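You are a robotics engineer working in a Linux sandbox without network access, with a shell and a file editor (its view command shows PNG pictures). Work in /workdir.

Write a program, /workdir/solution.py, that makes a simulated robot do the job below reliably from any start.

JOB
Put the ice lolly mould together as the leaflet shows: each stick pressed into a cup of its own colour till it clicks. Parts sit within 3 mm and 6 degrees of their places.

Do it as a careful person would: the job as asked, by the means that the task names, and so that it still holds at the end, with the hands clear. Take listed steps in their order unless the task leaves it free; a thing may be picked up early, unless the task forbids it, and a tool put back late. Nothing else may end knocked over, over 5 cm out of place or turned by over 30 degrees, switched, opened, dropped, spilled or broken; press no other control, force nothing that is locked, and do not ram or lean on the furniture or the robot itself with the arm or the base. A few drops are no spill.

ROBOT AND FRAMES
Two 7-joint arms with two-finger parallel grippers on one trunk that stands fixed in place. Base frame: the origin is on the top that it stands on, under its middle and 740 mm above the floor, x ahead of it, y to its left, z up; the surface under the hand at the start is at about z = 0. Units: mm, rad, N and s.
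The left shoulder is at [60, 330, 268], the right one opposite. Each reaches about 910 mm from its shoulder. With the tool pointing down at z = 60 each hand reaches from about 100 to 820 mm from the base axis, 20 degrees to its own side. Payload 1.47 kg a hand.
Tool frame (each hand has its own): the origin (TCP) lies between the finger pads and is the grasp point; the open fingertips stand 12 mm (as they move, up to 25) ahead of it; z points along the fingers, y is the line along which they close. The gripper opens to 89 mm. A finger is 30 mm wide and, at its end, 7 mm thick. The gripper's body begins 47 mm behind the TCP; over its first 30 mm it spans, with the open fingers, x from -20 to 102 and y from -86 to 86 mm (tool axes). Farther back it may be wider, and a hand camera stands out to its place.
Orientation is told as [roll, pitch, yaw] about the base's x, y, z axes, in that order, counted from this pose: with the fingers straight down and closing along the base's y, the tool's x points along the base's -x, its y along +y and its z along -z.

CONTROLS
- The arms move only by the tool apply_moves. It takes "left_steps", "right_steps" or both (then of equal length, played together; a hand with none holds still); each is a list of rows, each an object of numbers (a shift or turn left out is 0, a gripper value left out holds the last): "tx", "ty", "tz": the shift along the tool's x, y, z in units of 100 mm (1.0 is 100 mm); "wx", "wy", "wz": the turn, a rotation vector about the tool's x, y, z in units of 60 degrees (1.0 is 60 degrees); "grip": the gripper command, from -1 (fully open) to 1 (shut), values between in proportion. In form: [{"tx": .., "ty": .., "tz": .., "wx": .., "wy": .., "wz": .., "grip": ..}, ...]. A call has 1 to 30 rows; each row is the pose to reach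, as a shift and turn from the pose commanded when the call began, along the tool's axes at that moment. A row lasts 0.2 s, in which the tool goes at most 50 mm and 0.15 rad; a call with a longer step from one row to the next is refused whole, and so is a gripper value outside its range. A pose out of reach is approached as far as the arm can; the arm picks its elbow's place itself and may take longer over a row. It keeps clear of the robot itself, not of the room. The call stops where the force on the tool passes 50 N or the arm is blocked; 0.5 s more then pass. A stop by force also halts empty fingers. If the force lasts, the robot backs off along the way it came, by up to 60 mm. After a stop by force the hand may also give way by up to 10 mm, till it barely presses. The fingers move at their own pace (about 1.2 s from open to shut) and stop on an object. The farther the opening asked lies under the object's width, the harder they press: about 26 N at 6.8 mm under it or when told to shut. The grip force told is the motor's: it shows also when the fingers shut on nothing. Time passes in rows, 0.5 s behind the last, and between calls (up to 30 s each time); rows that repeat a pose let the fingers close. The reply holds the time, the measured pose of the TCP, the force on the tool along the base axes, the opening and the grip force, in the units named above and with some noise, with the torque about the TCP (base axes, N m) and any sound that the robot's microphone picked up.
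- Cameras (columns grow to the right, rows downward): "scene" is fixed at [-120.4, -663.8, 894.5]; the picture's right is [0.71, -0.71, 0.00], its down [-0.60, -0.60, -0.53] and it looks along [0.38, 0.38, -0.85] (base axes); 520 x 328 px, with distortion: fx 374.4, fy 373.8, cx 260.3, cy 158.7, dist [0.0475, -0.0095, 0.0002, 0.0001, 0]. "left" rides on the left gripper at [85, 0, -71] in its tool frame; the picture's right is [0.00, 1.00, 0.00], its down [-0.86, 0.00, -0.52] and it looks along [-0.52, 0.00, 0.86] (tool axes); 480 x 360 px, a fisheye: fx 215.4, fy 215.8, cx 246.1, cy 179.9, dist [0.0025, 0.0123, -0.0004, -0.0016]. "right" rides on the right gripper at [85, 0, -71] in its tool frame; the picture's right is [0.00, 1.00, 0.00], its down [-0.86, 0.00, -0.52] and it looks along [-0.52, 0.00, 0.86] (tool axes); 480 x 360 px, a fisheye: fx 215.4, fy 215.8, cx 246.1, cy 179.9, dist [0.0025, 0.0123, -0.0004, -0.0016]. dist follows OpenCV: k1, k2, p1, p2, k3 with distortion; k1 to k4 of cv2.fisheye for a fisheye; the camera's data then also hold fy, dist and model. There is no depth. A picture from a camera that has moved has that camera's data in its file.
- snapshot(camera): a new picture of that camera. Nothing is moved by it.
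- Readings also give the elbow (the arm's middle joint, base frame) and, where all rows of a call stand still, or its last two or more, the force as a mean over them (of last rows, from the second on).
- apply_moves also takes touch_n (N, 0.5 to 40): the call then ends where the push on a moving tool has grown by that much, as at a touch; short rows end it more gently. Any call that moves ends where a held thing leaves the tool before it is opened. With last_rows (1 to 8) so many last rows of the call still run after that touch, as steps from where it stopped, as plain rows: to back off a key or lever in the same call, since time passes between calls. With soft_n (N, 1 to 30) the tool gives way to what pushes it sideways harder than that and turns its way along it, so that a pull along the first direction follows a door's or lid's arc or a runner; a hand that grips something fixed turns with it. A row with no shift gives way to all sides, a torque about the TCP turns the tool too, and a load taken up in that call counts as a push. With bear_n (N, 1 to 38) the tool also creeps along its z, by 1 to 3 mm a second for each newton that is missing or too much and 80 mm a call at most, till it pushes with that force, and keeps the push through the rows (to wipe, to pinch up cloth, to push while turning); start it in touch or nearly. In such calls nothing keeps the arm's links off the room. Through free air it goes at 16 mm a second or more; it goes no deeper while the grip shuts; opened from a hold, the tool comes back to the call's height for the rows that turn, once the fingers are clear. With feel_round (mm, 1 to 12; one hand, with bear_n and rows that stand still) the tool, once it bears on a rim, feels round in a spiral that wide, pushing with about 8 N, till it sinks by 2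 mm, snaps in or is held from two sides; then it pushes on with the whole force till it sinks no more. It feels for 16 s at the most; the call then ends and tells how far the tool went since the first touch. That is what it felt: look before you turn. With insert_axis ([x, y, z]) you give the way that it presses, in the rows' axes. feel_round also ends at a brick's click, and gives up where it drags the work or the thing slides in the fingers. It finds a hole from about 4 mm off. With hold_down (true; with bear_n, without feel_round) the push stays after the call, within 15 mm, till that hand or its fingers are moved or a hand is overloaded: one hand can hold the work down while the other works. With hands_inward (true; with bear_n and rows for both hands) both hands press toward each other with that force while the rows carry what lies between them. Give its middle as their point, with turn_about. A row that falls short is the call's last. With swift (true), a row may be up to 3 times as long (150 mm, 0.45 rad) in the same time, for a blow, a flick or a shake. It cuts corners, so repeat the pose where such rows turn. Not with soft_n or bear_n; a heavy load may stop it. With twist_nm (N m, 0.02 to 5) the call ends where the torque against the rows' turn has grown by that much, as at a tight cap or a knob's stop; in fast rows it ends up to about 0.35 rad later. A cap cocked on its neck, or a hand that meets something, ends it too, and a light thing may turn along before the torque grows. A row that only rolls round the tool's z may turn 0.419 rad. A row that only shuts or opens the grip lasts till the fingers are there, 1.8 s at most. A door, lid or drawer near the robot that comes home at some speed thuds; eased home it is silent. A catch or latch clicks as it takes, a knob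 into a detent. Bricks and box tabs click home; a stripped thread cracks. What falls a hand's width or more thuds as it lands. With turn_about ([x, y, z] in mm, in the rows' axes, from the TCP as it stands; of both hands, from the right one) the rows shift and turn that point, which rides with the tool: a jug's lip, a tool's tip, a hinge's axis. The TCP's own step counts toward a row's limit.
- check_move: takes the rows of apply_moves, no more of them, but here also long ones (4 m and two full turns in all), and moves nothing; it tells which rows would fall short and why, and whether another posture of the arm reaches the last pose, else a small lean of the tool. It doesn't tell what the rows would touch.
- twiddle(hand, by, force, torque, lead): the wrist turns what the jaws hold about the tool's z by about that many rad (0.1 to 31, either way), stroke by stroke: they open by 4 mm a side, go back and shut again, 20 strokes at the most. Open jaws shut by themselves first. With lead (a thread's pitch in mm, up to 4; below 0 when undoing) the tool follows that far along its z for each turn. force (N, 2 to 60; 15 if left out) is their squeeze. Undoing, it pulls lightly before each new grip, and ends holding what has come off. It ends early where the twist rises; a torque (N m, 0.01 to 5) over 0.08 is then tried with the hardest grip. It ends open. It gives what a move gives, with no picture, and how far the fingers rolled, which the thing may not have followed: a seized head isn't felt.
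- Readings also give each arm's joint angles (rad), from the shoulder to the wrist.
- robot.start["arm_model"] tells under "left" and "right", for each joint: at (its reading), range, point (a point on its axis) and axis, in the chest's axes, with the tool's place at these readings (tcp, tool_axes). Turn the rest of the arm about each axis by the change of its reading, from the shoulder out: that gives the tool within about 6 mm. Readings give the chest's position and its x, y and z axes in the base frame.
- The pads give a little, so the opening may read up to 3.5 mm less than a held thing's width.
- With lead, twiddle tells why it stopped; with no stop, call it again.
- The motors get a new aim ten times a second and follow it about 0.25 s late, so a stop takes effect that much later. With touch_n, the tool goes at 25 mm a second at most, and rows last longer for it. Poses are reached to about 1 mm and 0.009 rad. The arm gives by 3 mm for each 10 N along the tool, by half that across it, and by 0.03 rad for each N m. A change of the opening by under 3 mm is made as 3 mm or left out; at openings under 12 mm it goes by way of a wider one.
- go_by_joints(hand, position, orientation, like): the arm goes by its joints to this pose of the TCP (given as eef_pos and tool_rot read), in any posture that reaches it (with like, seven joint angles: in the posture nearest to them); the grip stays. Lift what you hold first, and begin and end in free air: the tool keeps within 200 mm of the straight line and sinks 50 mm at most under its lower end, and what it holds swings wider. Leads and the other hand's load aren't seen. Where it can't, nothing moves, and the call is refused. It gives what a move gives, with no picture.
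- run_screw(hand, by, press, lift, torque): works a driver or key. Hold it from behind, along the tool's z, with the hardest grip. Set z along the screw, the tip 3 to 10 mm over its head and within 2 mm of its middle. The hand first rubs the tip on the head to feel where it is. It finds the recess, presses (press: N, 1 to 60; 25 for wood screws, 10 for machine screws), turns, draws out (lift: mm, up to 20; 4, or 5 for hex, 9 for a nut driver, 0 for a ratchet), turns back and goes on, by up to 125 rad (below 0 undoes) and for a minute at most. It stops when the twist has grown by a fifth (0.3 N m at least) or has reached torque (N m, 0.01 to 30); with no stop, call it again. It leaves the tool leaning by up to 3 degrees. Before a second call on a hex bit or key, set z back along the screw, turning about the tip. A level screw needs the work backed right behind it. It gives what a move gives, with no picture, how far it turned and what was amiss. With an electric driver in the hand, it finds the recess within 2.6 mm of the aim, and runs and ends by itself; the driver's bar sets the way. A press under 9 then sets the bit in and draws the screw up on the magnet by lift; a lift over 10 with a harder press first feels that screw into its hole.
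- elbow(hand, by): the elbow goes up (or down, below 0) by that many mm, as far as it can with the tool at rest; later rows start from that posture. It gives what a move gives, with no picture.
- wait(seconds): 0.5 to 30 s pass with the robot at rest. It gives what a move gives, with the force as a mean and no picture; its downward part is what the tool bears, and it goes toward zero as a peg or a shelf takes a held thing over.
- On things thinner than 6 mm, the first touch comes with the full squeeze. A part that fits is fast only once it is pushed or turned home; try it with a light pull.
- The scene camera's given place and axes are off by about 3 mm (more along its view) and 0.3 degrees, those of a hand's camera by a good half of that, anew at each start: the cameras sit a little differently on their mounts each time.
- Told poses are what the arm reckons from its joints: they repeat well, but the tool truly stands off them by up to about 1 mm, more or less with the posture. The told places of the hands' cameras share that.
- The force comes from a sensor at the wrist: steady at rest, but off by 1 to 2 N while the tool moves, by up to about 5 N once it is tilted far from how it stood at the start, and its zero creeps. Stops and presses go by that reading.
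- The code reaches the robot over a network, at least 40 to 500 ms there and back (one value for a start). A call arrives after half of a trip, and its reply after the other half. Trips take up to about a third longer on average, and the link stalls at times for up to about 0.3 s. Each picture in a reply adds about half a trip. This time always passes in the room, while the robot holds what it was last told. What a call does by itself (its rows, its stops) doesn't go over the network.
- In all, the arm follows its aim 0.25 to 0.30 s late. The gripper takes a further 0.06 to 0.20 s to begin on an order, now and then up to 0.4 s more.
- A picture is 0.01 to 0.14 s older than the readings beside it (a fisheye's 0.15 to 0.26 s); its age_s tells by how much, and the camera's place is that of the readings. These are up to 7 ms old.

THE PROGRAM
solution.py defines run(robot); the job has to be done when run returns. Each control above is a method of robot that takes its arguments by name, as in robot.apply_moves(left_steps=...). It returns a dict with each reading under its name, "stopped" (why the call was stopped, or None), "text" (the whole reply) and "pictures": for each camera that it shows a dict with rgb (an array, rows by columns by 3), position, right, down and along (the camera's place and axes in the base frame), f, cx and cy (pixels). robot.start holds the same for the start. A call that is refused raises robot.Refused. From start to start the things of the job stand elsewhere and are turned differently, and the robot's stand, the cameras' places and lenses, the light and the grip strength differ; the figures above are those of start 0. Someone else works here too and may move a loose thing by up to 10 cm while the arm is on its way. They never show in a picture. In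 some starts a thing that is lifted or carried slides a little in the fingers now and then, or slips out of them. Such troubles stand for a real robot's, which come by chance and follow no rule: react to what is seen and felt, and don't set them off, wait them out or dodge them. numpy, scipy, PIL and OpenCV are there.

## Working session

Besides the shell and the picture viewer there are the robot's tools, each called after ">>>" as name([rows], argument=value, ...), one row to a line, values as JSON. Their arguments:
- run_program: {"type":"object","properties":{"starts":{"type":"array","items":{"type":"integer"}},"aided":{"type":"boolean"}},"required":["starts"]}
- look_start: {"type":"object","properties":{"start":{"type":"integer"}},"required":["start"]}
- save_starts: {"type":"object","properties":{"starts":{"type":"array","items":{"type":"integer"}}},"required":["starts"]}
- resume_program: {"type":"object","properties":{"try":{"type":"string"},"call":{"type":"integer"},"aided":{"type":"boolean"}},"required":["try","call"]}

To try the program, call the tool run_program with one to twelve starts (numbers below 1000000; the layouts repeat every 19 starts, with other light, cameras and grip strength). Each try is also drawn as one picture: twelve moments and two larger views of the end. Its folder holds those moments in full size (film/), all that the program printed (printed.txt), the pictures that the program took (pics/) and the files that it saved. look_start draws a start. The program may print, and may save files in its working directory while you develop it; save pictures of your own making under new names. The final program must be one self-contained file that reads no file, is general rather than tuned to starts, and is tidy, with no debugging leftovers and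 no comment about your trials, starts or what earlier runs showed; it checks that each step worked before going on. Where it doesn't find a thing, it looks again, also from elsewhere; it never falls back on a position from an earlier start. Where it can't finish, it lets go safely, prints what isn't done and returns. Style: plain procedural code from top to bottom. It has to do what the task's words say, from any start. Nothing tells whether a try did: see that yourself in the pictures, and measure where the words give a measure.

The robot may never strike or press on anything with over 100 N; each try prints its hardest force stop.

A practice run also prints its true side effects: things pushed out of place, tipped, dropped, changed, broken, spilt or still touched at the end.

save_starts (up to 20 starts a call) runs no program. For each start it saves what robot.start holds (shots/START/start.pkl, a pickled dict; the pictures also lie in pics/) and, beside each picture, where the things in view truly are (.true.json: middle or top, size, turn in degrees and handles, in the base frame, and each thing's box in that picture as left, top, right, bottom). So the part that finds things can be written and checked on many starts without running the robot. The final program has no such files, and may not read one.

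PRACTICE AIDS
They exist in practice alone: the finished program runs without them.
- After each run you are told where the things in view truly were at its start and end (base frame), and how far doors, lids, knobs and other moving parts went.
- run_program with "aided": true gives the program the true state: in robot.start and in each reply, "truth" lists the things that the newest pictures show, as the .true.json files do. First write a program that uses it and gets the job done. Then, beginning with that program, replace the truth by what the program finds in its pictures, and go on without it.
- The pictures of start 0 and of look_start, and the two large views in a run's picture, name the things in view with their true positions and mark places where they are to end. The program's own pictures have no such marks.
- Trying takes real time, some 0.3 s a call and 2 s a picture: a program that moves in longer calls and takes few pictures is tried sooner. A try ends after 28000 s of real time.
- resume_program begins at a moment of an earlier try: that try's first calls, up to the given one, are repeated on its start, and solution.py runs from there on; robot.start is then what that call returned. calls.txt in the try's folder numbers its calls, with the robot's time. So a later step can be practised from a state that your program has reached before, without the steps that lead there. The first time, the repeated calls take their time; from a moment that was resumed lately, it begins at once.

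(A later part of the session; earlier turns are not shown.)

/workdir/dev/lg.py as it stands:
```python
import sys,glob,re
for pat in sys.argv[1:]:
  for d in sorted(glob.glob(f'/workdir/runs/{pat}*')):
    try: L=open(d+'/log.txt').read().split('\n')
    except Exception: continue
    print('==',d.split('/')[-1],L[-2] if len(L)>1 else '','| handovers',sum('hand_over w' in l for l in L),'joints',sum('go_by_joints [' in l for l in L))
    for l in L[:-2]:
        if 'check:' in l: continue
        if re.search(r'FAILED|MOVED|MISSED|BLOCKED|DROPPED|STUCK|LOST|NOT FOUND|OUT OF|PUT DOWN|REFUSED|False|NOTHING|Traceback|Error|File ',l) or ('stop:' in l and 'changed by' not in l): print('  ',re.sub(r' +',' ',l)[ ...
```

>>> run_program(starts=[26,57,60,63,66,69,72,75], aided=true)

```text
start 26: the program ran to its end; ended at 982 s after 608 calls; force stops 0; side effects: none; picture: runs/019_start26/film.png
truly, at the start (base frame, mm): lolly rack middle [248.0, -238.0, 30.0], turned -3.0 degrees; purple lolly cup middle [245.0, -31.0, 46.0], turned -85.0 degrees; orange lolly cup middle [207.0, 34.0, 46.0], turned 76.0 degrees; green lolly cup middle [234.0, 112.0, 46.0], turned -85.0 degrees; green lolly cup middle [315.0, -45.0, 46.0], turned 105.0 degrees; orange lolly cup middle [382.0, -66.0, 38.0], turned 144.0 degrees; purple lolly cup middle [314.0, 119.0, 46.0], turned -85.0 degrees; purple lolly stick middle [331.0, -474.0, 55.0], turned -98.0 degrees; orange lolly stick middle [262.0, -392.0, 55.0], turned -98.0 degrees; green lolly stick middle [200.0, -551.0, 24.0], turned -141.0 degrees; green lolly stick middle [341.0, -402.0, 55.0], turned -98.0 degrees; orange lolly stick middle [364.0, -565.0, 24.0], turned -10.0 degrees; purple lolly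 stick middle [252.0, -463.0, 55.0], turned -98.0 degrees; lolly mould leaflet middle [535.0, -242.0, 133.0], turned -90.0 degrees; lolly cup board middle [279.0, 44.0, 4.0], turned -85.0 degrees; blue school t-shirt middle [500.0, 224.0, 32.0], its own corners (two of the hem, then the upper outer ends) [[421.0, 219.0, 1.0], [493.0, 228.0, 1.0], [549.0, 126.0, 1.0], [445.0, 301.0, 1.0]], the middle of its top edge [584.0, 202.0, 5.0], 20% lying open
truly, at the end (base frame, mm): lolly rack middle [249.0, -236.0, 30.0], turned -4.0 degrees; purple lolly cup middle [313.0, -208.0, 46.0], turned -3.0 degrees; orange lolly cup middle [248.0, -268.0, 46.0], turned -4.0 degrees; green lolly cup middle [189.0, -200.0, 46.0], turned 176.0 degrees; green lolly cup middle [310.0, -271.0, 46.0], turned 177.0 degrees; orange lolly cup middle [251.0, -204.0, 46.0], turned 176.0 degrees; purple lolly cup middle [185.0, -264.0, 46.0], turned 176.0 degrees; purple lolly stick middle [314.0, -208.0, 76.0], turned -4.0 degrees; orange lolly stick middle [251.0, -204.0, 76.0], turned 176.0 degrees; green lolly stick middle [310.0, -271.0, 76.0], turned 177.0 degrees; green lolly stick middle [190.0, -200.0, 75.0], turned 176.0 degrees; orange lolly stick middle [248.0, -268.0, 75.0], turned 176.0 degrees; purple lolly stick middle [185.0, -264.0, 76.0], turned -4.0 degrees; lolly stick board middle [292.0, -468.0, 28.0], turned -98.0 degrees; blue school t-shirt middle [500.0, 224.0, 32.0], its own corners (two of the hem, then the upper outer ends) [[421.0, 219.0, 1.0], [493.0, 228.0, 1.0], [549.0, 126.0, 1.0], [445.0, 301.0, 1.0]], the middle of its top edge [584.0, 202.0, 5.0], 20% lying open
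The mould is put together.

start 57: the program ran to its end; ended at 1617 s after 838 calls; force stops 0; side effects: none; picture: runs/019_start57/film.png
truly, at the start (base frame, mm): lolly rack middle [268.0, -145.0, 30.0], turned -84.0 degrees; purple lolly cup middle [248.0, 40.0, 46.0], turned -91.0 degrees; orange lolly cup middle [434.0, 135.0, 14.0], turned 88.0 degrees; green lolly cup middle [316.0, 132.0, 46.0], turned -175.0 degrees; green lolly cup middle [314.0, 13.0, 46.0], turned 46.0 degrees; orange lolly cup middle [250.0, 112.0, 46.0], turned -91.0 degrees; purple lolly cup middle [386.0, 32.0, 38.0], turned 146.0 degrees; purple lolly stick middle [322.0, -405.0, 55.0], turned -90.0 degrees; orange lolly stick middle [242.0, -333.0, 55.0], turned -90.0 degrees; green lolly stick middle [274.0, -526.0, 18.0], turned 6.0 degrees; green lolly stick middle [322.0, -333.0, 55.0], turned -90.0 degrees; orange lolly stick middle [378.0, -508.0, 16.0], turned -56.0 degrees; purple lolly stick middle [93.0, -506.0, 18.0], turned 33.0 degrees; lolly mould leaflet middle [533.0, -167.0, 133.0], turned -91.0 degrees; lolly cup board middle [290.0, 111.0, 4.0], turned -91.0 degrees; lolly stick board middle [282.0, -405.0, 28.0], turned -90.0 degrees
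truly, at the end (base frame, mm): lolly rack middle [270.0, -144.0, 30.0], turned -84.0 degrees; purple lolly cup middle [233.0, -85.0, 46.0], turned -84.0 degrees; orange lolly cup middle [239.0, -147.0, 46.0], turned 96.0 degrees; green lolly cup middle [245.0, -209.0, 46.0], turned 96.0 degrees; green lolly cup middle [295.0, -80.0, 46.0], turned 96.0 degrees; orange lolly cup middle [302.0, -141.0, 46.0], turned 96.0 degrees; purple lolly cup middle [308.0, -203.0, 46.0], turned 96.0 degrees; purple lolly stick middle [308.0, -203.0, 75.0], turned -85.0 degrees; orange lolly stick middle [302.0, -141.0, 76.0], turned 96.0 degrees; green lolly stick middle [245.0, -209.0, 75.0], turned -84.0 degrees; green lolly stick middle [295.0, -79.0, 76.0], turned 96.0 degrees; orange lolly stick middle [239.0, -147.0, 75.0], turned 96.0 degrees; purple lolly stick middle [233.0, -85.0, 75.0], turned -84.0 degrees; lolly stick board middle [282.0, -405.0, 28.0], turned -90.0 degrees; blue school t-shirt middle [500.0, 274.0, 32.0], its own corners (two of the hem, then the upper outer ends) [[421.0, 270.0, 1.0], [493.0, 278.0, 1.0], [549.0, 176.0, 1.0], [445.0, 351.0, 1.0]], the middle of its top edge [584.0, 252.0, 5.0], 20% lying open
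truly, parts that move: dial turns from 0 (shut) to 355 (open) degrees: 0 at the start, 0 to 0 on the way, 0 at the end
The mould is put together.

start 60: the program ran to its end; ended at 1846 s after 1066 calls; force stops 0; side effects: none; picture: runs/019_start60/film.png
truly, at the start (base frame, mm): lolly rack middle [253.0, -203.0, 30.0], turned -177.0 degrees; purple lolly cup middle [267.0, -67.0, 46.0], turned 113.0 degrees; orange lolly cup middle [328.0, 40.0, 46.0], turned -84.0 degrees; green lolly cup middle [241.0, 103.0, 46.0], turned -84.0 degrees; green lolly cup middle [322.0, -58.0, 46.0], turned 108.0 degrees; orange lolly cup middle [122.0, 11.0, 14.0], turned -111.0 degrees; purple lolly cup middle [321.0, 111.0, 46.0], turned -84.0 degrees; purple lolly stick middle [322.0, -455.0, 55.0], turned -90.0 degrees; orange lolly stick middle [242.0, -383.0, 55.0], turned -90.0 degrees; green lolly stick middle [282.0, -572.0, 18.0], turned -10.0 degrees; green lolly stick middle [375.0, -356.0, 22.0], turned -156.0 degrees; orange lolly stick middle [352.0, -553.0, 26.0], turned 126.0 degrees; purple lolly stick middle [263.0, -458.0, 53.0], turned -19.0 degrees; lolly mould leaflet middle [538.0, -156.0, 133.0], turned -89.0 degrees; lolly stick board middle [282.0, -455.0, 28.0], turned -90.0 degrees; lolly cup board middle [288.0, 36.0, 4.0], turned -84.0 degrees
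truly, at the end (base frame, mm): lolly rack middle [253.0, -202.0, 30.0], turned -176.0 degrees; purple lolly cup middle [313.0, -167.0, 46.0], turned 3.0 degrees; orange lolly cup middle [255.0, -234.0, 46.0], turned -176.0 degrees; green lolly cup middle [228.0, 218.0, 38.0], turned 96.0 degrees; green lolly cup middle [317.0, -230.0, 46.0], turned -176.0 degrees; orange lolly cup middle [251.0, -171.0, 46.0], turned -176.0 degrees; purple lolly cup middle [193.0, -239.0, 46.0], turned -176.0 degrees; purple lolly stick middle [194.0, -239.0, 75.0], turned 3.0 degrees; orange lolly stick middle [255.0, -234.0, 76.0], turned 4.0 degrees; green lolly stick middle [282.0, -572.0, 18.0], turned -10.0 degrees; green lolly stick middle [317.0, -230.0, 76.0], turned -176.0 degrees; orange lolly stick middle [251.0, -171.0, 76.0], turned -176.0 degrees; purple lolly stick middle [312.0, -167.0, 76.0], turned 4.0 degrees; lolly stick board middle [281.0, -455.0, 28.0], turned -90.0 degrees; blue school t-shirt middle [500.0, 224.0, 32.0], its own corners (two of the hem, then the upper outer ends) [[421.0, 219.0, 1.0], [493.0, 228.0, 1.0], [549.0, 126.0, 1.0], [445.0, 301.0, 1.0]], the middle of its top edge [584.0, 202.0, 5.0], 20% lying open
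truly, parts that move: dial turns from 0 (shut) to 355 (open) degrees: 0 at the start, 0 to 0 on the way, 0 at the end
Not done: the green cup for hole 6.
Not done: the green stick for hole 6.

start 63: the program ran to its end; ended at 1484 s after 800 calls; force stops 0; side effects: none; picture: runs/019_start63/film.png
truly, at the start (base frame, mm): lolly rack middle [252.0, -216.0, 30.0], turned 81.0 degrees; purple lolly cup middle [264.0, -29.0, 46.0], turned -114.0 degrees; orange lolly cup middle [346.0, -48.0, 46.0], turned 92.0 degrees; green lolly cup middle [209.0, -43.0, 46.0], turned -87.0 degrees; green lolly cup middle [382.0, 36.0, 38.0], turned -7.0 degrees; orange lolly cup middle [259.0, 47.0, 46.0], turned 56.0 degrees; purple lolly cup middle [322.0, 117.0, 46.0], turned -90.0 degrees; purple lolly stick middle [376.0, -490.0, 21.0], turned -35.0 degrees; orange lolly stick middle [260.0, -380.0, 54.0], turned -56.0 degrees; green lolly stick middle [182.0, -558.0, 18.0], turned -164.0 degrees; green lolly stick middle [322.0, -383.0, 55.0], turned -90.0 degrees; orange lolly stick middle [350.0, -588.0, 18.0], turned -38.0 degrees; purple lolly stick middle [281.0, -466.0, 26.0], turned 175.0 degrees; lolly mould leaflet middle [559.0, -138.0, 133.0], turned -85.0 degrees; lolly cup board middle [282.0, 45.0, 4.0], turned -90.0 degrees; blue school t-shirt middle [500.0, 224.0, 32.0], its own corners (two of the hem, then the upper outer ends) [[421.0, 219.0, 1.0], [493.0, 228.0, 1.0], [549.0, 126.0, 1.0], [445.0, 301.0, 1.0]], the middle of its top edge [584.0, 202.0, 5.0], 20% lying open
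truly, at the end (base frame, mm): lolly rack middle [253.0, -215.0, 30.0], turned 81.0 degrees; purple lolly cup middle [231.0, -149.0, 46.0], turned -100.0 degrees; orange lolly cup middle [284.0, -221.0, 46.0], turned 81.0 degrees; green lolly cup middle [265.0, -94.0, 38.0], turned 166.0 degrees; green lolly cup middle [294.0, -160.0, 46.0], turned -99.0 degrees; orange lolly cup middle [222.0, -210.0, 46.0], turned 81.0 degrees; purple lolly cup middle [275.0, -282.0, 46.0], turned 81.0 degrees; purple lolly stick middle [275.0, -283.0, 75.0], turned 81.0 degrees; orange lolly stick middle [285.0, -221.0, 75.0], turned 81.0 degrees; green lolly stick middle [182.0, -558.0, 18.0], turned -164.0 degrees; green lolly stick middle [294.0, -159.0, 76.0], turned -100.0 degrees; orange lolly stick middle [222.0, -210.0, 76.0], turned -99.0 degrees; purple lolly stick middle [-62.0, 322.0, 18.0], turned -110.0 degrees; lolly stick board middle [282.0, -455.0, 28.0], turned -90.0 degrees; blue school t-shirt middle [500.0, 224.0, 32.0], its own corners (two of the hem, then the upper outer ends) [[421.0, 219.0, 1.0], [493.0, 228.0, 1.0], [549.0, 126.0, 1.0], [445.0, 301.0, 1.0]], the middle of its top edge [584.0, 202.0, 5.0], 20% lying open
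truly, parts that move: dial turns from 0 (shut) to 355 (open) degrees: 0 at the start, 0 to 0 on the way, 0 at the end
Not done: the green cup for hole 6.
Not done: the purple stick for hole 4.
Not done: the green stick for hole 6.

start 66: the program ran to its end; ended at 1384 s after 776 calls; force stops 0; side effects: none; picture: runs/019_start66/film.png
truly, at the start (base frame, mm): lolly rack middle [292.0, -140.0, 30.0], turned 170.0 degrees; purple lolly cup middle [314.0, 7.0, 46.0], turned -42.0 degrees; orange lolly cup middle [241.0, 6.0, 46.0], turned -177.0 degrees; green lolly cup middle [231.0, 141.0, 46.0], turned -14.0 degrees; green lolly cup middle [384.0, 154.0, 38.0], turned 91.0 degrees; orange lolly cup middle [270.0, 86.0, 46.0], turned -5.0 degrees; purple lolly cup middle [335.0, 165.0, 46.0], turned -94.0 degrees; purple lolly stick middle [378.0, -409.0, 21.0], turned -27.0 degrees; orange lolly stick middle [242.0, -333.0, 55.0], turned -90.0 degrees; green lolly stick middle [189.0, -396.0, 22.0], turned -165.0 degrees; green lolly stick middle [322.0, -333.0, 55.0], turned -90.0 degrees; orange lolly stick middle [336.0, -472.0, 54.0], turned -103.0 degrees; purple lolly stick middle [281.0, -408.0, 26.0], turned -23.0 degrees; lolly mould leaflet middle [552.0, -115.0, 133.0], turned -84.0 degrees; lolly cup board middle [290.0, 96.0, 4.0], turned -94.0 degrees; dial middle [800.0, -190.0, 208.0], turned to 0.0 degrees (shut 0.0, open 355.0)
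truly, at the end (base frame, mm): lolly rack middle [291.0, -141.0, 30.0], turned 170.0 degrees; purple lolly cup middle [358.0, -120.0, 46.0], turned -10.0 degrees; orange lolly cup middle [296.0, -109.0, 46.0], turned 171.0 degrees; green lolly cup middle [236.0, -99.0, 46.0], turned -10.0 degrees; green lolly cup middle [347.0, -183.0, 46.0], turned 170.0 degrees; orange lolly cup middle [287.0, -172.0, 46.0], turned -10.0 degrees; purple lolly cup middle [225.0, -162.0, 46.0], turned 170.0 degrees; purple lolly stick middle [358.0, -120.0, 75.0], turned 170.0 degrees; orange lolly stick middle [287.0, -172.0, 76.0], turned 171.0 degrees; green lolly stick middle [347.0, -183.0, 76.0], turned 170.0 degrees; green lolly stick middle [235.0, -99.0, 76.0], turned -10.0 degrees; orange lolly stick middle [296.0, -109.0, 75.0], turned -9.0 degrees; purple lolly stick middle [224.0, -162.0, 76.0], turned 170.0 degrees; lolly stick board middle [282.0, -405.0, 28.0], turned -90.0 degrees; blue school t-shirt middle [500.0, 274.0, 32.0], its own corners (two of the hem, then the upper outer ends) [[421.0, 270.0, 1.0], [493.0, 278.0, 1.0], [549.0, 176.0, 1.0], [445.0, 351.0, 1.0]], the middle of its top edge [584.0, 252.0, 5.0], 20% lying open
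truly, parts that move: dial turns from 0 (shut) to 355 (open) degrees: 0 at the start, 0 to 0 on the way, 0 at the end
The mould is put together.

start 69: the program ran to its end; ended at 874 s after 503 calls; force stops 0; side effects: none; picture: runs/019_start69/film.png
truly, at the start (base frame, mm): lolly rack middle [267.0, -258.0, 30.0], turned 173.0 degrees; purple lolly cup middle [147.0, -19.0, 14.0], turned -108.0 degrees; orange lolly cup middle [312.0, 31.0, 46.0], turned -85.0 degrees; green lolly cup middle [227.0, 96.0, 46.0], turned -85.0 degrees; green lolly cup middle [376.0, -33.0, 38.0], turned 142.0 degrees; orange lolly cup middle [232.0, 25.0, 46.0], turned -85.0 degrees; purple lolly cup middle [279.0, -55.0, 46.0], turned 144.0 degrees; purple lolly stick middle [340.0, -455.0, 54.0], turned 77.0 degrees; orange lolly stick middle [242.0, -383.0, 55.0], turned -90.0 degrees; green lolly stick middle [192.0, -534.0, 22.0], turned -31.0 degrees; green lolly stick middle [322.0, -383.0, 55.0], turned -90.0 degrees; orange lolly stick middle [362.0, -560.0, 18.0], turned 108.0 degrees; purple lolly stick middle [242.0, -455.0, 55.0], turned -90.0 degrees; lolly stick board middle [282.0, -455.0, 28.0], turned -90.0 degrees; lolly cup board middle [272.0, 28.0, 4.0], turned -85.0 degrees; lolly mould leaflet middle [542.0, -218.0, 133.0], turned -85.0 degrees
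truly, at the end (base frame, mm): lolly rack middle [271.0, -265.0, 30.0], turned 174.0 degrees; purple lolly cup middle [206.0, -289.0, 46.0], turned -6.0 degrees; orange lolly cup middle [274.0, -232.0, 46.0], turned -6.0 degrees; green lolly cup middle [330.0, -304.0, 46.0], turned 174.0 degrees; green lolly cup middle [213.0, -226.0, 46.0], turned -6.0 degrees; orange lolly cup middle [268.0, -296.0, 46.0], turned -6.0 degrees; purple lolly cup middle [335.0, -239.0, 46.0], turned 174.0 degrees; purple lolly stick middle [336.0, -239.0, 76.0], turned 174.0 degrees; orange lolly stick middle [274.0, -232.0, 76.0], turned -6.0 degrees; green lolly stick middle [330.0, -304.0, 75.0], turned 174.0 degrees; green lolly stick middle [213.0, -226.0, 76.0], turned -6.0 degrees; orange lolly stick middle [268.0, -296.0, 76.0], turned 174.0 degrees; purple lolly stick middle [206.0, -289.0, 76.0], turned -6.0 degrees; lolly stick board middle [282.0, -455.0, 28.0], turned -90.0 degrees; blue school t-shirt middle [500.0, 224.0, 32.0], its own corners (two of the hem, then the upper outer ends) [[421.0, 219.0, 1.0], [493.0, 228.0, 1.0], [549.0, 126.0, 1.0], [445.0, 301.0, 1.0]], the middle of its top edge [584.0, 202.0, 5.0], 20% lying open
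The mould is put together.

start 72: the program ran to its end; ended at 1244 s after 655 calls; force stops 0; side effects: none; picture: runs/019_start72/film.png
truly, at the start (base frame, mm): lolly rack middle [287.0, -219.0, 30.0], turned 22.0 degrees; purple lolly cup middle [224.0, -64.0, 46.0], turned 167.0 degrees; orange lolly cup middle [353.0, 51.0, 46.0], turned 71.0 degrees; green lolly cup middle [242.0, 117.0, 46.0], turned -90.0 degrees; green lolly cup middle [397.0, -9.0, 14.0], turned 135.0 degrees; orange lolly cup middle [259.0, 13.0, 46.0], turned -40.0 degrees; purple lolly cup middle [322.0, 117.0, 46.0], turned -90.0 degrees; purple lolly stick middle [322.0, -455.0, 55.0], turned -90.0 degrees; orange lolly stick middle [242.0, -383.0, 55.0], turned -90.0 degrees; green lolly stick middle [270.0, -556.0, 26.0], turned 114.0 degrees; green lolly stick middle [286.0, -389.0, 26.0], turned -18.0 degrees; orange lolly stick middle [322.0, -527.0, 55.0], turned -90.0 degrees; purple lolly stick middle [242.0, -455.0, 55.0], turned -90.0 degrees; lolly mould leaflet middle [539.0, -247.0, 133.0], turned -85.0 degrees; lolly cup board middle [282.0, 45.0, 4.0], turned -90.0 degrees; blue school t-shirt middle [500.0, 224.0, 32.0], its own corners (two of the hem, then the upper outer ends) [[421.0, 219.0, 1.0], [493.0, 228.0, 1.0], [549.0, 126.0, 1.0], [445.0, 301.0, 1.0]], the middle of its top edge [584.0, 202.0, 5.0], 20% lying open
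truly, at the end (base frame, mm): lolly rack middle [286.0, -219.0, 30.0], turned 22.0 degrees; purple lolly cup middle [332.0, -166.0, 46.0], turned 22.0 degrees; orange lolly cup middle [274.0, -190.0, 46.0], turned -158.0 degrees; green lolly cup middle [355.0, -226.0, 46.0], turned -159.0 degrees; green lolly cup middle [217.0, -213.0, 46.0], turned 22.0 degrees; orange lolly cup middle [298.0, -249.0, 46.0], turned 22.0 degrees; purple lolly cup middle [240.0, -272.0, 46.0], turned -158.0 degrees; purple lolly stick middle [241.0, -271.0, 76.0], turned 21.0 degrees; orange lolly stick middle [274.0, -189.0, 76.0], turned 22.0 degrees; green lolly stick middle [355.0, -226.0, 76.0], turned 21.0 degrees; green lolly stick middle [217.0, -213.0, 76.0], turned -159.0 degrees; orange lolly stick middle [298.0, -249.0, 76.0], turned 22.0 degrees; purple lolly stick middle [332.0, -166.0, 75.0], turned 21.0 degrees; lolly stick board middle [281.0, -456.0, 28.0], turned -90.0 degrees; blue school t-shirt middle [500.0, 224.0, 32.0], its own corners (two of the hem, then the upper outer ends) [[421.0, 219.0, 1.0], [493.0, 228.0, 1.0], [549.0, 126.0, 1.0], [445.0, 301.0, 1.0]], the middle of its top edge [584.0, 202.0, 5.0], 20% lying open
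truly, parts that move: dial turns from 0 (shut) to 355 (open) degrees: 0 at the start, 0 to 0 on the way, 0 at the end
The mould is put together.

start 75: the program ran to its end; ended at 1228 s after 747 calls; force stops 0; side effects: none; picture: runs/019_start75/film.png
truly, at the start (base frame, mm): lolly rack middle [329.0, -197.0, 30.0], turned -93.0 degrees; purple lolly cup middle [220.0, -60.0, 46.0], turned -75.0 degrees; orange lolly cup middle [377.0, -27.0, 38.0], turned -112.0 degrees; green lolly cup middle [242.0, 117.0, 46.0], turned -90.0 degrees; green lolly cup middle [306.0, 51.0, 46.0], turned -81.0 degrees; orange lolly cup middle [223.0, 37.0, 46.0], turned 147.0 degrees; purple lolly cup middle [322.0, 117.0, 46.0], turned -90.0 degrees; purple lolly stick middle [267.0, -491.0, 27.0], turned -81.0 degrees; orange lolly stick middle [282.0, -334.0, 23.0], turned -87.0 degrees; green lolly stick middle [195.0, -555.0, 26.0], turned -120.0 degrees; green lolly stick middle [314.0, -387.0, 55.0], turned -92.0 degrees; orange lolly stick middle [288.0, -564.0, 26.0], turned -93.0 degrees; purple lolly stick middle [231.0, -456.0, 55.0], turned -94.0 degrees; lolly stick board middle [272.0, -458.0, 28.0], turned -92.0 degrees; lolly mould leaflet middle [523.0, -207.0, 133.0], turned -90.0 degrees; lolly cup board middle [282.0, 45.0, 4.0], turned -90.0 degrees
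truly, at the end (base frame, mm): lolly rack middle [330.0, -196.0, 30.0], turned -93.0 degrees; purple lolly cup middle [359.0, -259.0, 46.0], turned -93.0 degrees; orange lolly cup middle [362.0, -198.0, 46.0], turned -93.0 degrees; green lolly cup middle [296.0, -257.0, 46.0], turned -93.0 degrees; green lolly cup middle [365.0, -136.0, 46.0], turned -93.0 degrees; orange lolly cup middle [298.0, -194.0, 46.0], turned -93.0 degrees; purple lolly cup middle [301.0, -133.0, 46.0], turned -93.0 degrees; purple lolly stick middle [301.0, -134.0, 75.0], turned -92.0 degrees; orange lolly stick middle [362.0, -198.0, 76.0], turned -93.0 degrees; green lolly stick middle [296.0, -258.0, 75.0], turned -93.0 degrees; green lolly stick middle [365.0, -136.0, 76.0], turned 87.0 degrees; orange lolly stick middle [298.0, -195.0, 75.0], turned 87.0 degrees; purple lolly stick middle [359.0, -259.0, 76.0], turned -93.0 degrees; lolly stick board middle [271.0, -457.0, 28.0], turned -92.0 degrees; blue school t-shirt middle [500.0, 224.0, 32.0], its own corners (two of the hem, then the upper outer ends) [[421.0, 220.0, 1.0], [493.0, 228.0, 1.0], [549.0, 126.0, 1.0], [445.0, 301.0, 1.0]], the middle of its top edge [584.0, 202.0, 5.0], 20% lying open
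truly, parts that move: dial turns from 0 (shut) to 355 (open) degrees: 0 at the start, 0 to 0 on the way, 0 at the end
The mould is put together.
```

```bash
cd /workdir; python dev/lg.py 019 | cut -c1-170 | grep -v "REFUSED" | grep -v "pick_up ->" | head -120
```

```text
== 019_start26  982.0 c608 END cpu 156 real 1356 done 12 | handovers 6 joints 10
    159.1 c96 travel -> FAILED right [188.0, -203.0, 159.0] z[0.0, -0.0, -1.0]
    159.1 c96 seat_held -> OUT OF REACH
    169.8 c116 travel -> FAILED right [188.0, -204.0, 159.0] z[-0.0, 0.0, -1.0]
    169.8 c116 seat_held -> OUT OF REACH
    382.4 c259 travel -> FAILED right [187.0, -263.0, 160.0] z[-0.0, -0.0, -1.0]
    382.4 c259 seat_held -> OUT OF REACH
    571.5 c373 fill -> DROPPED
== 019_start57 1617.2 c838 END cpu 248 real 2040 done 12 | handovers 7 joints 22
    240.3 c124 fill -> DROPPED
    363.0 c187 fill -> DROPPED
    752.9 c383 fill -> DROPPED
    943.0 c480 fill -> NOT FOUND
   1022.2 c520 fill -> DROPPED
   1173.7 c602 fill -> NOT FOUND
   1293.5 c670 stop: stopped in row 4 (left hand): the held thing left the tool; the comman thud [([282.7, 19.2, 241.7], [-0.3, -0.3, -0.3])]
   1297.2 c671 fill -> DROPPED
   1355.4 c702 fill -> NOT FOUND
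== 019_start60 1846.0 c1066END cpu 396 real 2294 done 10 | handovers 8 joints 26
    122.1 c70 fill -> DROPPED
    260.4 c157 travel -> FAILED right [193.0, -238.0, 160.0] z[-0.0, 0.0, -1.0]
    260.4 c157 seat_held -> OUT OF REACH
    269.8 c173 travel -> FAILED right [193.0, -239.0, 160.0] z[0.0, -0.0, -1.0]
    269.8 c173 seat_held -> OUT OF REACH
    492.2 c302 fill -> DROPPED
    613.7 c365 fill -> MOVED
    668.4 c398 fill -> DROPPED
    751.8 c440 fill -> MOVED
    797.5 c461 fill -> DROPPED
    893.0 c513 travel -> FAILED right [309.0, 174.0, 179.0] z[0.0, 0.0, -1.0]
    916.9 c532 fill -> MOVED
   1079.5 c633 fill -> MOVED
   1079.5 c633 fill -> NOT FOUND
   1199.7 c708 fill -> NOT FOUND
   1318.1 c783 fill -> NOT FOUND
   1411.7 c842 fill -> MOVED
   1667.9 c982 put_down PUT DOWN
   1694.5 c989 fill -> PUT DOWN
== 019_start63 1484.1 c800 END cpu 305 real 1846 done 9 | handovers 4 joints 23
    348.3 c204 fill -> DROPPED
    447.2 c254 fill -> DROPPED
    555.1 c306 fill -> MOVED
    570.0 c315 fill -> MOVED
    584.7 c324 fill -> MOVED
    617.9 c339 fill -> MOVED
    644.5 c353 close_on -> False gap 63.9 off [0.5, -0.8, -69.5]
    644.5 c353 fill -> MISSED
    691.5 c380 close_on -> False gap 63.9 off [-0.4, -0.4, -69.6]
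    691.5 c380 fill -> MISSED
    917.7 c503 fill -> DROPPED
   1056.7 c580 fill -> NOT FOUND
   1131.7 c616 fill -> NOT FOUND
   1195.0 c648 fill -> NOT FOUND
   1261.0 c680 fill -> NOT FOUND
   1315.6 c712 fill -> NOT FOUND
   1381.2 c744 fill -> NOT FOUND
   1436.7 c776 fill -> NOT FOUND
== 019_start66 1383.6 c776 END cpu 234 real 1727 done 12 | handovers 7 joints 21
    261.2 c157 stop: stopped in row 1 (left hand): the held thing left the tool; the comman [([333.9, 164.2, 188.2], [-0.3, 0.0, -0.2])]
    264.0 c158 fill -> DROPPED
    395.6 c229 fill -> DROPPED
    416.9 c237 travel -> FAILED left [240.0, 70.0, 319.0] z[0.0, 0.0, -1.0]
    552.1 c316 fill -> DROPPED
    695.2 c393 close_on -> False gap 64.0 off [-0.2, 0.4, -70.5]
    695.2 c393 fill -> MISSED
   1010.2 c569 fill -> DROPPED
   1224.3 c692 stop: stopped in row 12 (right hand): the held thing left the tool; the comm thud [([288.1, 38.9, 247.5], [0.9, -0.2, 0.6])]
   1233.9 c693 fill -> DROPPED
== 019_start69  874.2 c503 END cpu 137 real 1128 done 12 | handovers 4 joints 8
    719.4 c415 fill -> DROPPED
== 019_start72 1244.0 c655 END cpu 266 real 1586 done 12 | handovers 6 joints 14
    362.2 c206 fill -> DROPPED
    454.4 c249 fill -> DROPPED
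    651.9 c358 fill -> DROPPED
   1041.9 c552 stop: stopped in row 5 (right hand): the held thing left the tool; the comma [([284.4, -407.2, 107.2], [-0.3, -0.4, -0.2])]
   1045.5 c553 fill -> DROPPED
== 019_start75 1228.4 c747 END cpu 228 real 1689 done 12 | handovers 6 joints 17
    163.8 c100 fill -> DROPPED
    335.7 c217 fill -> DROPPED
    904.1 c544 fill -> DROPPED
    953.3 c577 fill -> NOT FOUND
    997.1 c609 travel -> FAILED right [-34.0, -171.0, 179.0] z[-0.0, 0.0, -1.0]
   1015.0 c629 travel -> FAILED right [20.0, -203.0, 98.0] z[0.24, -0.26, -0.94]
   1024.8 c639 travel -> FAILED right [-0.0, -189.0, 83.0] z[0.52, -0.44, -0.73]
   1045.5 c649 put_down PUT DOWN
   1067.6 c656 fill -> PUT DOWN
```

```bash
cd /workdir; awk '$1>455' runs/019_start60/log.txt | grep -v "check:\|go_by_joints\|REFUSED\| off \[\|stop: stopped in row . (.* hand): the force\|sound" | cut -c1-250 | grep -n -i "fill \|survey ->\|INJECT\|look_closely\|MOVED\|FAILED\|PUT\|hand_over\|pick_up" | cut -d: -f2- | sed 's/rack \[.*loose/loose/; s/mounts.*//' | awk '!/fill stick|fill -> seated/' | head -90
```

```text
 462.5 c286   look_closely -> right [123.0, 9.0, 13.0] views 2 P52 loose 8 or-cup[121.0, 10.0, 14.0] t80 y-111 sup0.75 sc2814 ERR[-0.8, -0.6, 0.2] dt-2 dy0 S27
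 462.5 c286   pick_up right cost 9.0 w41 z[0.0, -1.0, 0.0] tip[0.0, -5.0, 31.0] spare 22 skew 0
 481.6 c298   hand_over w24 z[0.0, 0.0, -1.0] tip[0.0, 0.0, 58.0] S29
 481.6 c302     INJECTED DROP [228.5, 23.3, 204.5]
 492.2 c302   fill -> DROPPED
 536.8 c332 survey -> loose 6 unsure [(np.int64(1), [225.0, 205.0]), (np.int64(1), [230.0, 235.0]
 536.8 c332 fill cup 5 green S31
 583.2 c347   look_closely -> left [225.0, 205.0, 12.0] views 2 P64 loose 8 gr-cup[226.0, 214.0, 28.0] t3 y92 sup0.52 sc1256 ERR[-1.9, -4.1, -9.7] dt-177 dy-4 S32
 604.0 c359   look_closely -> left [226.0, 214.0, 28.0] views 2 P68 loose 8 gr-cup[229.0, 214.0, 29.0] t4 y97 sup0.50 sc1161 ERR[1.3, -4.5, -8.7] dt-176 dy1 S33
 604.0 c359   pick_up left cost 4.8 w24 z[0.26, 0.0, -0.97] tip[0.0, 0.0, 65.0] spare 22 skew 0
 613.7 c365   pick_up -> MOVED
 613.7 c365 fill -> MOVED
 613.7 c365 fill cup 4 orange S34
 641.3 c385   look_closely -> right [77.0, 69.0, 24.0] views 2 P73 loose 8 or-cup[77.0, 70.0, 22.0] t83 y-116 sup0.73 sc552 ERR[0.8, 0.9, -0.8] dt2 dy5 S35
 641.3 c385   pick_up right cost 7.5 w23 z[1.0, 0.0, 0.0] tip[10.0, 0.0, 31.0] spare 22 skew 0
 656.3 c394   hand_over w24 z[0.0, 0.0, -1.0] tip[0.0, 0.0, 58.0] S37
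 656.3 c398     INJECTED DROP [237.1, 47.3, 212.0]
 668.4 c398   fill -> DROPPED
 706.5 c422 survey -> loose 6 unsure [(np.int64(0), [245.0, -380.0]), (np.int64(0), [240.0, -410.0]
 706.5 c422 fill cup 5 green S39
 751.8 c440   look_closely -> left [225.0, 234.0, 21.0] views 2 P85 loose 7 gr-stick[227.0, 223.0, 48.0] t0 y97 sup0.46 sc1042 ERR[-147.9, 579.3, 25.5] dt-114 dy73 S40
 751.8 c440 fill -> MOVED
 751.8 c440 fill cup 4 orange S41
 764.8 c446   look_closely -> left [112.0, 59.0, 41.0] views 2 P87 loose 7 or-cup[95.0, 34.0, 14.0] t82 y161 sup0.91 sc2408 ERR[0.1, 0.1, -0.1] dt0 dy0 S42
 764.8 c446   pick_up right cost 17.9 w42 z[0.0, -0.97, -0.26] tip[0.0, -1.6, 70.8] spare 22 skew 0
 793.1 c461     INJECTED DROP [106.1, 68.4, 63.0]
 797.5 c461   fill -> DROPPED
 843.6 c489 survey -> loose 7 unsure [(np.int64(1), [225.0, 205.0]), (np.int64(1), [230.0, 235.0]), 
 843.6 c489 fill cup 5 green S44
 883.7 c505   look_closely -> left [225.0, 205.0, 12.0] views 2 P98 loose 8 gr-cup[227.0, 212.0, 29.0] t7 y104 sup0.48 sc1248 ERR[-0.7, -6.1, -8.7] dt-173 dy8 S45
 893.0 c513   travel -> FAILED right [309.0, 174.0, 179.0] z[0.0, 0.0, -1.0]
 916.9 c532   look_closely -> right [227.0, 212.0, 29.0] views 2 P102 loose 8 gr-stick[228.0, 214.0, 46.0] t1 y96 sup0.47 sc981 ERR[-147.1, 570.0, 24.5] dt-113 dy72 S46
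 916.9 c532 fill -> MOVED
 916.9 c532 fill cup 4 orange S47
 925.8 c538   look_closely -> right [95.0, 30.0, 15.0] views 2 P104 loose 8 or-cup[95.0, 32.0, 15.0] t82 y162 sup0.70 sc1140 ERR[0.2, 0.6, 1.1] dt0 dy-1 S48
 925.8 c538   pick_up right cost 18.6 w42 z[0.0, -0.97, -0.26] tip[0.0, -1.6, 70.8] spare 22 skew 0
 941.1 c547   hand_over w23 z[1.0, 0.0, 0.0] tip[10.0, 0.0, 31.0] S50
 975.5 c565   hand_over w24 z[0.0, 0.0, -1.0] tip[0.0, 0.0, 58.0] S53
1016.9 c591 fill cup 5 green S57
1057.7 c620   look_closely -> left [230.0, 265.0, 12.0] views 2 P121 loose 8 gr-cup[224.0, 220.0, 37.0] t3 y95 sup0.76 sc221 ERR[-4.4, 2.5, -1.4] dt-177 dy-1 S58
1079.5 c633   look_closely -> left [224.0, 220.0, 37.0] views 2 P125 loose 7 gr-stick[228.0, 223.0, 47.0] t5 y96 sup0.45 sc897 ERR[-147.5, 578.7, 25.2] dt-109 dy72 S59
1079.5 c633 fill -> MOVED
1079.5 c633 fill cup 5 green S60
1079.5 c633 fill -> NOT FOUND
1121.8 c661 survey -> loose 5 unsure [(np.int64(1), [230.0, 205.0]), (np.int64(0), [245.0, -380.0])
1121.8 c661 fill cup 5 green S62
1154.5 c675   look_closely -> left [230.0, 205.0, 12.0] views 2 P135 loose 6 gr-stick[227.0, 214.0, 46.0] t1 y94 sup0.48 sc984 ERR[-148.1, 570.2, 24.4] dt-113 dy70 S63
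1183.5 c696   look_closely -> left [230.0, 235.0, 12.0] views 3 P142 loose 5  S64
1199.7 c708   look_closely -> left [230.0, 175.0, 12.0] views 2 P146 loose 6 gr-stick[228.0, 216.0, 45.0] t6 y95 sup0.47 sc749 ERR[-147.5, 571.9, 23.4] dt-108 dy71 S65
1199.7 c708 fill -> NOT FOUND
1235.7 c732 survey -> loose 6 unsure [(np.int64(1), [225.0, 205.0]), (np.int64(1), [230.0, 235.0])
1235.7 c732 fill cup 5 green S67
1271.6 c747   look_closely -> left [225.0, 205.0, 12.0] views 2 P156 loose 7 gr-stick[228.0, 214.0, 47.0] t1 y97 sup0.48 sc966 ERR[-146.7, 570.3, 24.8] dt-113 dy73 S68
1285.9 c759   look_closely -> left [230.0, 235.0, 12.0] views 2 P160 loose 7 gr-stick[227.0, 222.0, 47.0] t1 y95 sup0.45 sc951 ERR[-148.0, 578.4, 24.6] dt-113 dy71 S69
1318.1 c783   look_closely -> left [220.0, 175.0, 12.0] views 2 P166 loose 8 gr-stick[217.0, 219.0, 49.0] t1 y97 sup0.59 sc201 ERR[-157.5, 575.3, 27.4] dt-113 dy73 S70
1318.1 c783 fill -> NOT FOUND
1357.7 c810 survey -> loose 7 unsure [] 
1357.7 c810 fill cup 5 green S72
1411.7 c842   look_closely -> left [224.0, 234.0, 21.0] views 3 P179 loose 6  S73
1411.7 c842 fill -> MOVED
1429.3 c850   look_closely -> right [375.0, -356.0, 22.0] views 2 P181 loose 6 gr-stick[375.0, -356.0, 22.0] t116 y-157 sup0.88 sc1294 ERR[0.1, 0.1, 0.5] dt2 dy-1 S75
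1429.3 c850   pick_up right cost 7.6 w11 z[0.0, -0.87, 0.5] tip[0.0, -7.8, 25.5] spare 22 skew 0
1446.9 c860   hand_over w8 z[0.0, 0.0, -1.0] tip[0.0, 0.0, 57.0] S77
1505.5 c895   look_closely -> right [242.0, -383.0, 55.0] views 2 P190 loose 5 or-stick[242.0, -383.0, 54.0] t1 y90 sup0.79 sc290 ERR[0.2, -0.1, -1.0] dt1 dy-0 S82
1505.5 c895   pick_up right cost 3.9 w8 z[0.0, 0.0, -1.0] tip[0.0, 0.0, 57.0] spare 22 skew 0
1551.2 c920   look_closely -> right [322.0, -455.0, 54.0] views 2 P195 loose 4 pu-stick[322.0, -455.0, 55.0] t1 y90 sup0.94 sc778 ERR[0.0, -0.1, 0.1] dt1 dy-0 S86
1551.2 c920   pick_up right cost 3.5 w8 z[0.0, 0.0, -1.0] tip[0.0, 0.0, 62.0] spare 22 skew 0
1600.3 c945   look_closely -> right [264.0, -458.0, 53.0] views 2 P200 loose 3 pu-stick[264.0, -458.0, 54.0] t8 y160 sup0.96 sc1271 ERR[0.4, 0.4, 0.6] dt0 dy0 S90
1600.3 c945   pick_up right cost 1.3 w8 z[0.0, 0.0, -1.0] tip[0.0, 0.0, 57.0] spare 22 skew 0
1650.6 c973   look_closely -> right [352.0, -553.0, 26.0] views 2 P205 loose 2 or-stick[352.0, -553.0, 26.0] t125 y125 sup0.90 sc1299 ERR[0.6, 0.3, 0.4] dt1 dy-1 S94
1650.6 c973   pick_up right cost 10.9 w48 z[0.0, -0.87, 0.5] tip[0.0, -4.8, 61.2] spare 22 skew 26
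1667.9 c982   put_down PUT DOWN
1694.5 c989 fill -> PUT DOWN
1736.8 c1014survey -> loose 2 unsure [(np.int64(1), [225.0, 205.0]), (np.int64(1), [225.0, 235.0])
1775.5 c1024  look_closely -> right [213.0, 8.0, 22.0] views 2 P215 loose 2 or-stick[213.0, 9.0, 22.0] t116 y-61 sup0.88 sc1216 ERR[-0.1, -0.2, -0.9] dt1 dy-1 S98
1775.5 c1024  pick_up right cost 7.6 w11 z[0.0, -0.87, 0.5] tip[0.0, -7.8, 25.5] spare 22 skew 0
1790.8 c1033  hand_over w8 z[0.0, 0.0, -1.0] tip[0.0, 0.0, 57.0] S100
```

```bash
cd /workdir; cat > dev/sl.sh <<'E'
#!/bin/bash
awk -v a=$2 -v b=$3 '$1+0>a && $1+0<b' /workdir/runs/$1/log.txt | grep -v "check:\|go_by_joints\|REFUSED" | grep -i "fill \|survey ->\|INJECT\|look_closely\|MOVED\|FAILED\|PUT\|hand_over\|pick_up\|left the tool\|close_on -> F" | sed 's/rack \[.*loose/loose/; s/mounts.*//; s/np.int64//g; s/\.0\b//g' | cut -c1-220
E
chmod +x dev/sl.sh; dev/sl.sh 019_start63 330 700; dev/sl.sh 019_start63 880 1060
```

```text
 332.4 c195   look_closely -> right [209, -44, 46] views 2 P38 loose 7 gr-cup[209, -43, 43] t2 y94 sup0.83 sc1312 ERR[0.5, -0.4, -3] dt2 dy1 S22
 332.4 c195   pick_up right cost 3.3 w24 z[0, 0, -1] tip[0, 0, 58] spare 22 skew 0
 343.2 c204     INJECTED DROP [207.9, -44.1, 143.7]
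 348.3 c204   fill -> DROPPED
 384.1 c228 survey -> loose 7 unsure [] 
 384.1 c228 fill cup 5 green S24
 422.1 c241   look_closely -> left [153, 10, 12] views 2 P47 loose 7 gr-cup[153, 11, 14] t84 y-132 sup0.89 sc2835 ERR[1.1, -0.3, 0.3] dt2 dy-0 S25
 422.1 c241   pick_up left cost 10.7 w41 z[0, -1, 0] tip[0, -5, 31] spare 22 skew 0
 437.3 c250   hand_over w24 z[0, 0, -1] tip[0, 0, 58] S27
 437.3 c254     INJECTED DROP [238.2, 49.4, 206]
 447.2 c254   fill -> DROPPED
 481.4 c278 survey -> loose 6 unsure [((1), [260, -90]), ((1), [290, -95]), ((1), [265, -120]), ((1), [230, -90]), ((1), [260, -60]), ((1), [290, -65])] 
 481.4 c278 fill cup 5 green S29
 520.9 c288   look_closely -> right [260, -90, 12] views 2 P57 loose 7 gr-cup[257, -117, 9] t74 y167 sup0.51 sc1249 ERR[-5, -25.5, -29.2] dt-106 dy1 S30
 550.4 c303   look_closely -> left [257, -117, 9] views 2 P59 loose 7 gr-cup[260, -115, 17] t81 y171 sup0.53 sc1305 ERR[-1.8, -23.5, -21.5] dt-99 dy5 S31
 550.4 c303   pick_up left cost 13.3 w42 z[0, -0.97, -0.26] tip[0, -1.6, 70.8] spare 22 skew 0
 555.1 c306   pick_up -> MOVED
 555.1 c306 fill -> MOVED
 555.1 c306 fill cup 5 green S32
 565.2 c312   look_closely -> left [260, -115, 17] views 2 P62 loose 7 gr-cup[259, -116, 13] t81 y170 sup0.58 sc1290 ERR[-3.4, -24.2, -24.6] dt-99 dy4 S33
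 565.2 c312   pick_up left cost 14 w42 z[0, -0.97, -0.26] tip[0, -1.6, 70.8] spare 22 skew 0
 570 c315   pick_up -> MOVED
 570 c315 fill -> MOVED
 570 c315 fill cup 5 green S34
 580 c321   look_closely -> left [259, -116, 13] views 2 P65 loose 7 gr-cup[258, -116, 14] t79 y167 sup0.59 sc1313 ERR[-4, -24.1, -23.8] dt-101 dy1 S35
 580 c321   pick_up left cost 15.1 w42 z[0, -0.97, -0.26] tip[0, -1.6, 70.8] spare 22 skew 0
 584.7 c324   pick_up -> MOVED
 584.7 c324 fill -> MOVED
 584.7 c324 fill cup 5 green S36
 594.8 c330   look_closely -> left [258, -116, 14] views 2 P68 loose 7 gr-cup[258, -116, 16] t71 y168 sup0.61 sc1304 ERR[-3.6, -24.2, -21.9] dt-109 dy2 S37
 594.8 c330   pick_up right cost 14.5 w42 z[0, -0.5, -0.87] tip[0, 0, 65] spare 22 skew 0
 617.9 c339   pick_up -> MOVED
 617.9 c339 fill -> MOVED
 617.9 c339 fill cup 5 green S38
 628.6 c345   look_closely -> right [258, -116, 16] views 2 P71 loose 7 gr-cup[256, -116, 14] t74 y167 sup0.63 sc1285 ERR[-5.5, -23.8, -24.1] dt-106 dy1 S39
 628.6 c345   pick_up right cost 14.9 w42 z[0, -0.5, -0.87] tip[0, 0, 65] spare 22 skew 0
 644.5 c353     close_on -> False gap 63.9 off [0.5, -0.8, -69.5]
 644.5 c353   pick_up -> MISSED
 644.5 c353 fill -> MISSED
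 644.5 c353 fill cup 5 green S40
 676.3 c372   look_closely -> left [256, -116, 14] views 2 P74 loose 7 gr-cup[260, -117, 16] t78 y171 sup0.49 sc1288 S41
 676.3 c372   pick_up left cost 15.6 w42 z[0, -0.5, -0.87] tip[0, 0, 65] spare 22 skew 0
 691.5 c380     close_on -> False gap 63.9 off [-0.4, -0.4, -69.6]
 691.5 c380   pick_up -> MISSED
 691.5 c380 fill -> MISSED
 691.5 c380 fill stick 0 green S42
 891.8 c490   look_closely -> right [281, -466, 25] views 2 P96 loose 4 pu-stick[282, -466, 25] t111 y176 sup0.77 sc1271 ERR[0.5, 0.1, -1.4] dt0 dy-0 S58
 891.8 c490   pick_up right cost 10.6 w11 z[0, -0.87, 0.5] tip[0, -7.8, 25.5] spare 9 skew 0
 907 c499   hand_over w8 z[0, 0, -1] tip[0, 0, 57] S60
 907 c503     INJECTED DROP [292.1, -188.6, 223.5]
 917.7 c503   fill -> DROPPED
 948.4 c526 survey -> loose 2 unsure [((1), [265, -95]), ((1), [295, -95]), ((1), [245, -70]), ((1), [235, -100]), ((1), [275, -125]), ((1), [275, -65])] 
 948.4 c526 fill stick 4 orange S62
 976.1 c532   look_closely -> right [350, -589, 15] views 2 P106 loose 2 or-stick[350, -588, 18] t112 y-38 sup0.86 sc1714 ERR[-0.2, -0.2, -0.4] dt1 dy0 S63
 976.1 c532   pick_up right cost 11.6 w11 z[0, -0.97, 0.26] tip[0, -4.8, 22.3] spare 22 skew 0
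 991 c541   hand_over w8 z[-0.26, 0, -0.97] tip[-1, 0, 68.1] S65
1046.5 c575 fill -> seated
1046.5 c575 fill stick 3 purple S69
1056.7 c580 fill -> NOT FOUND
```

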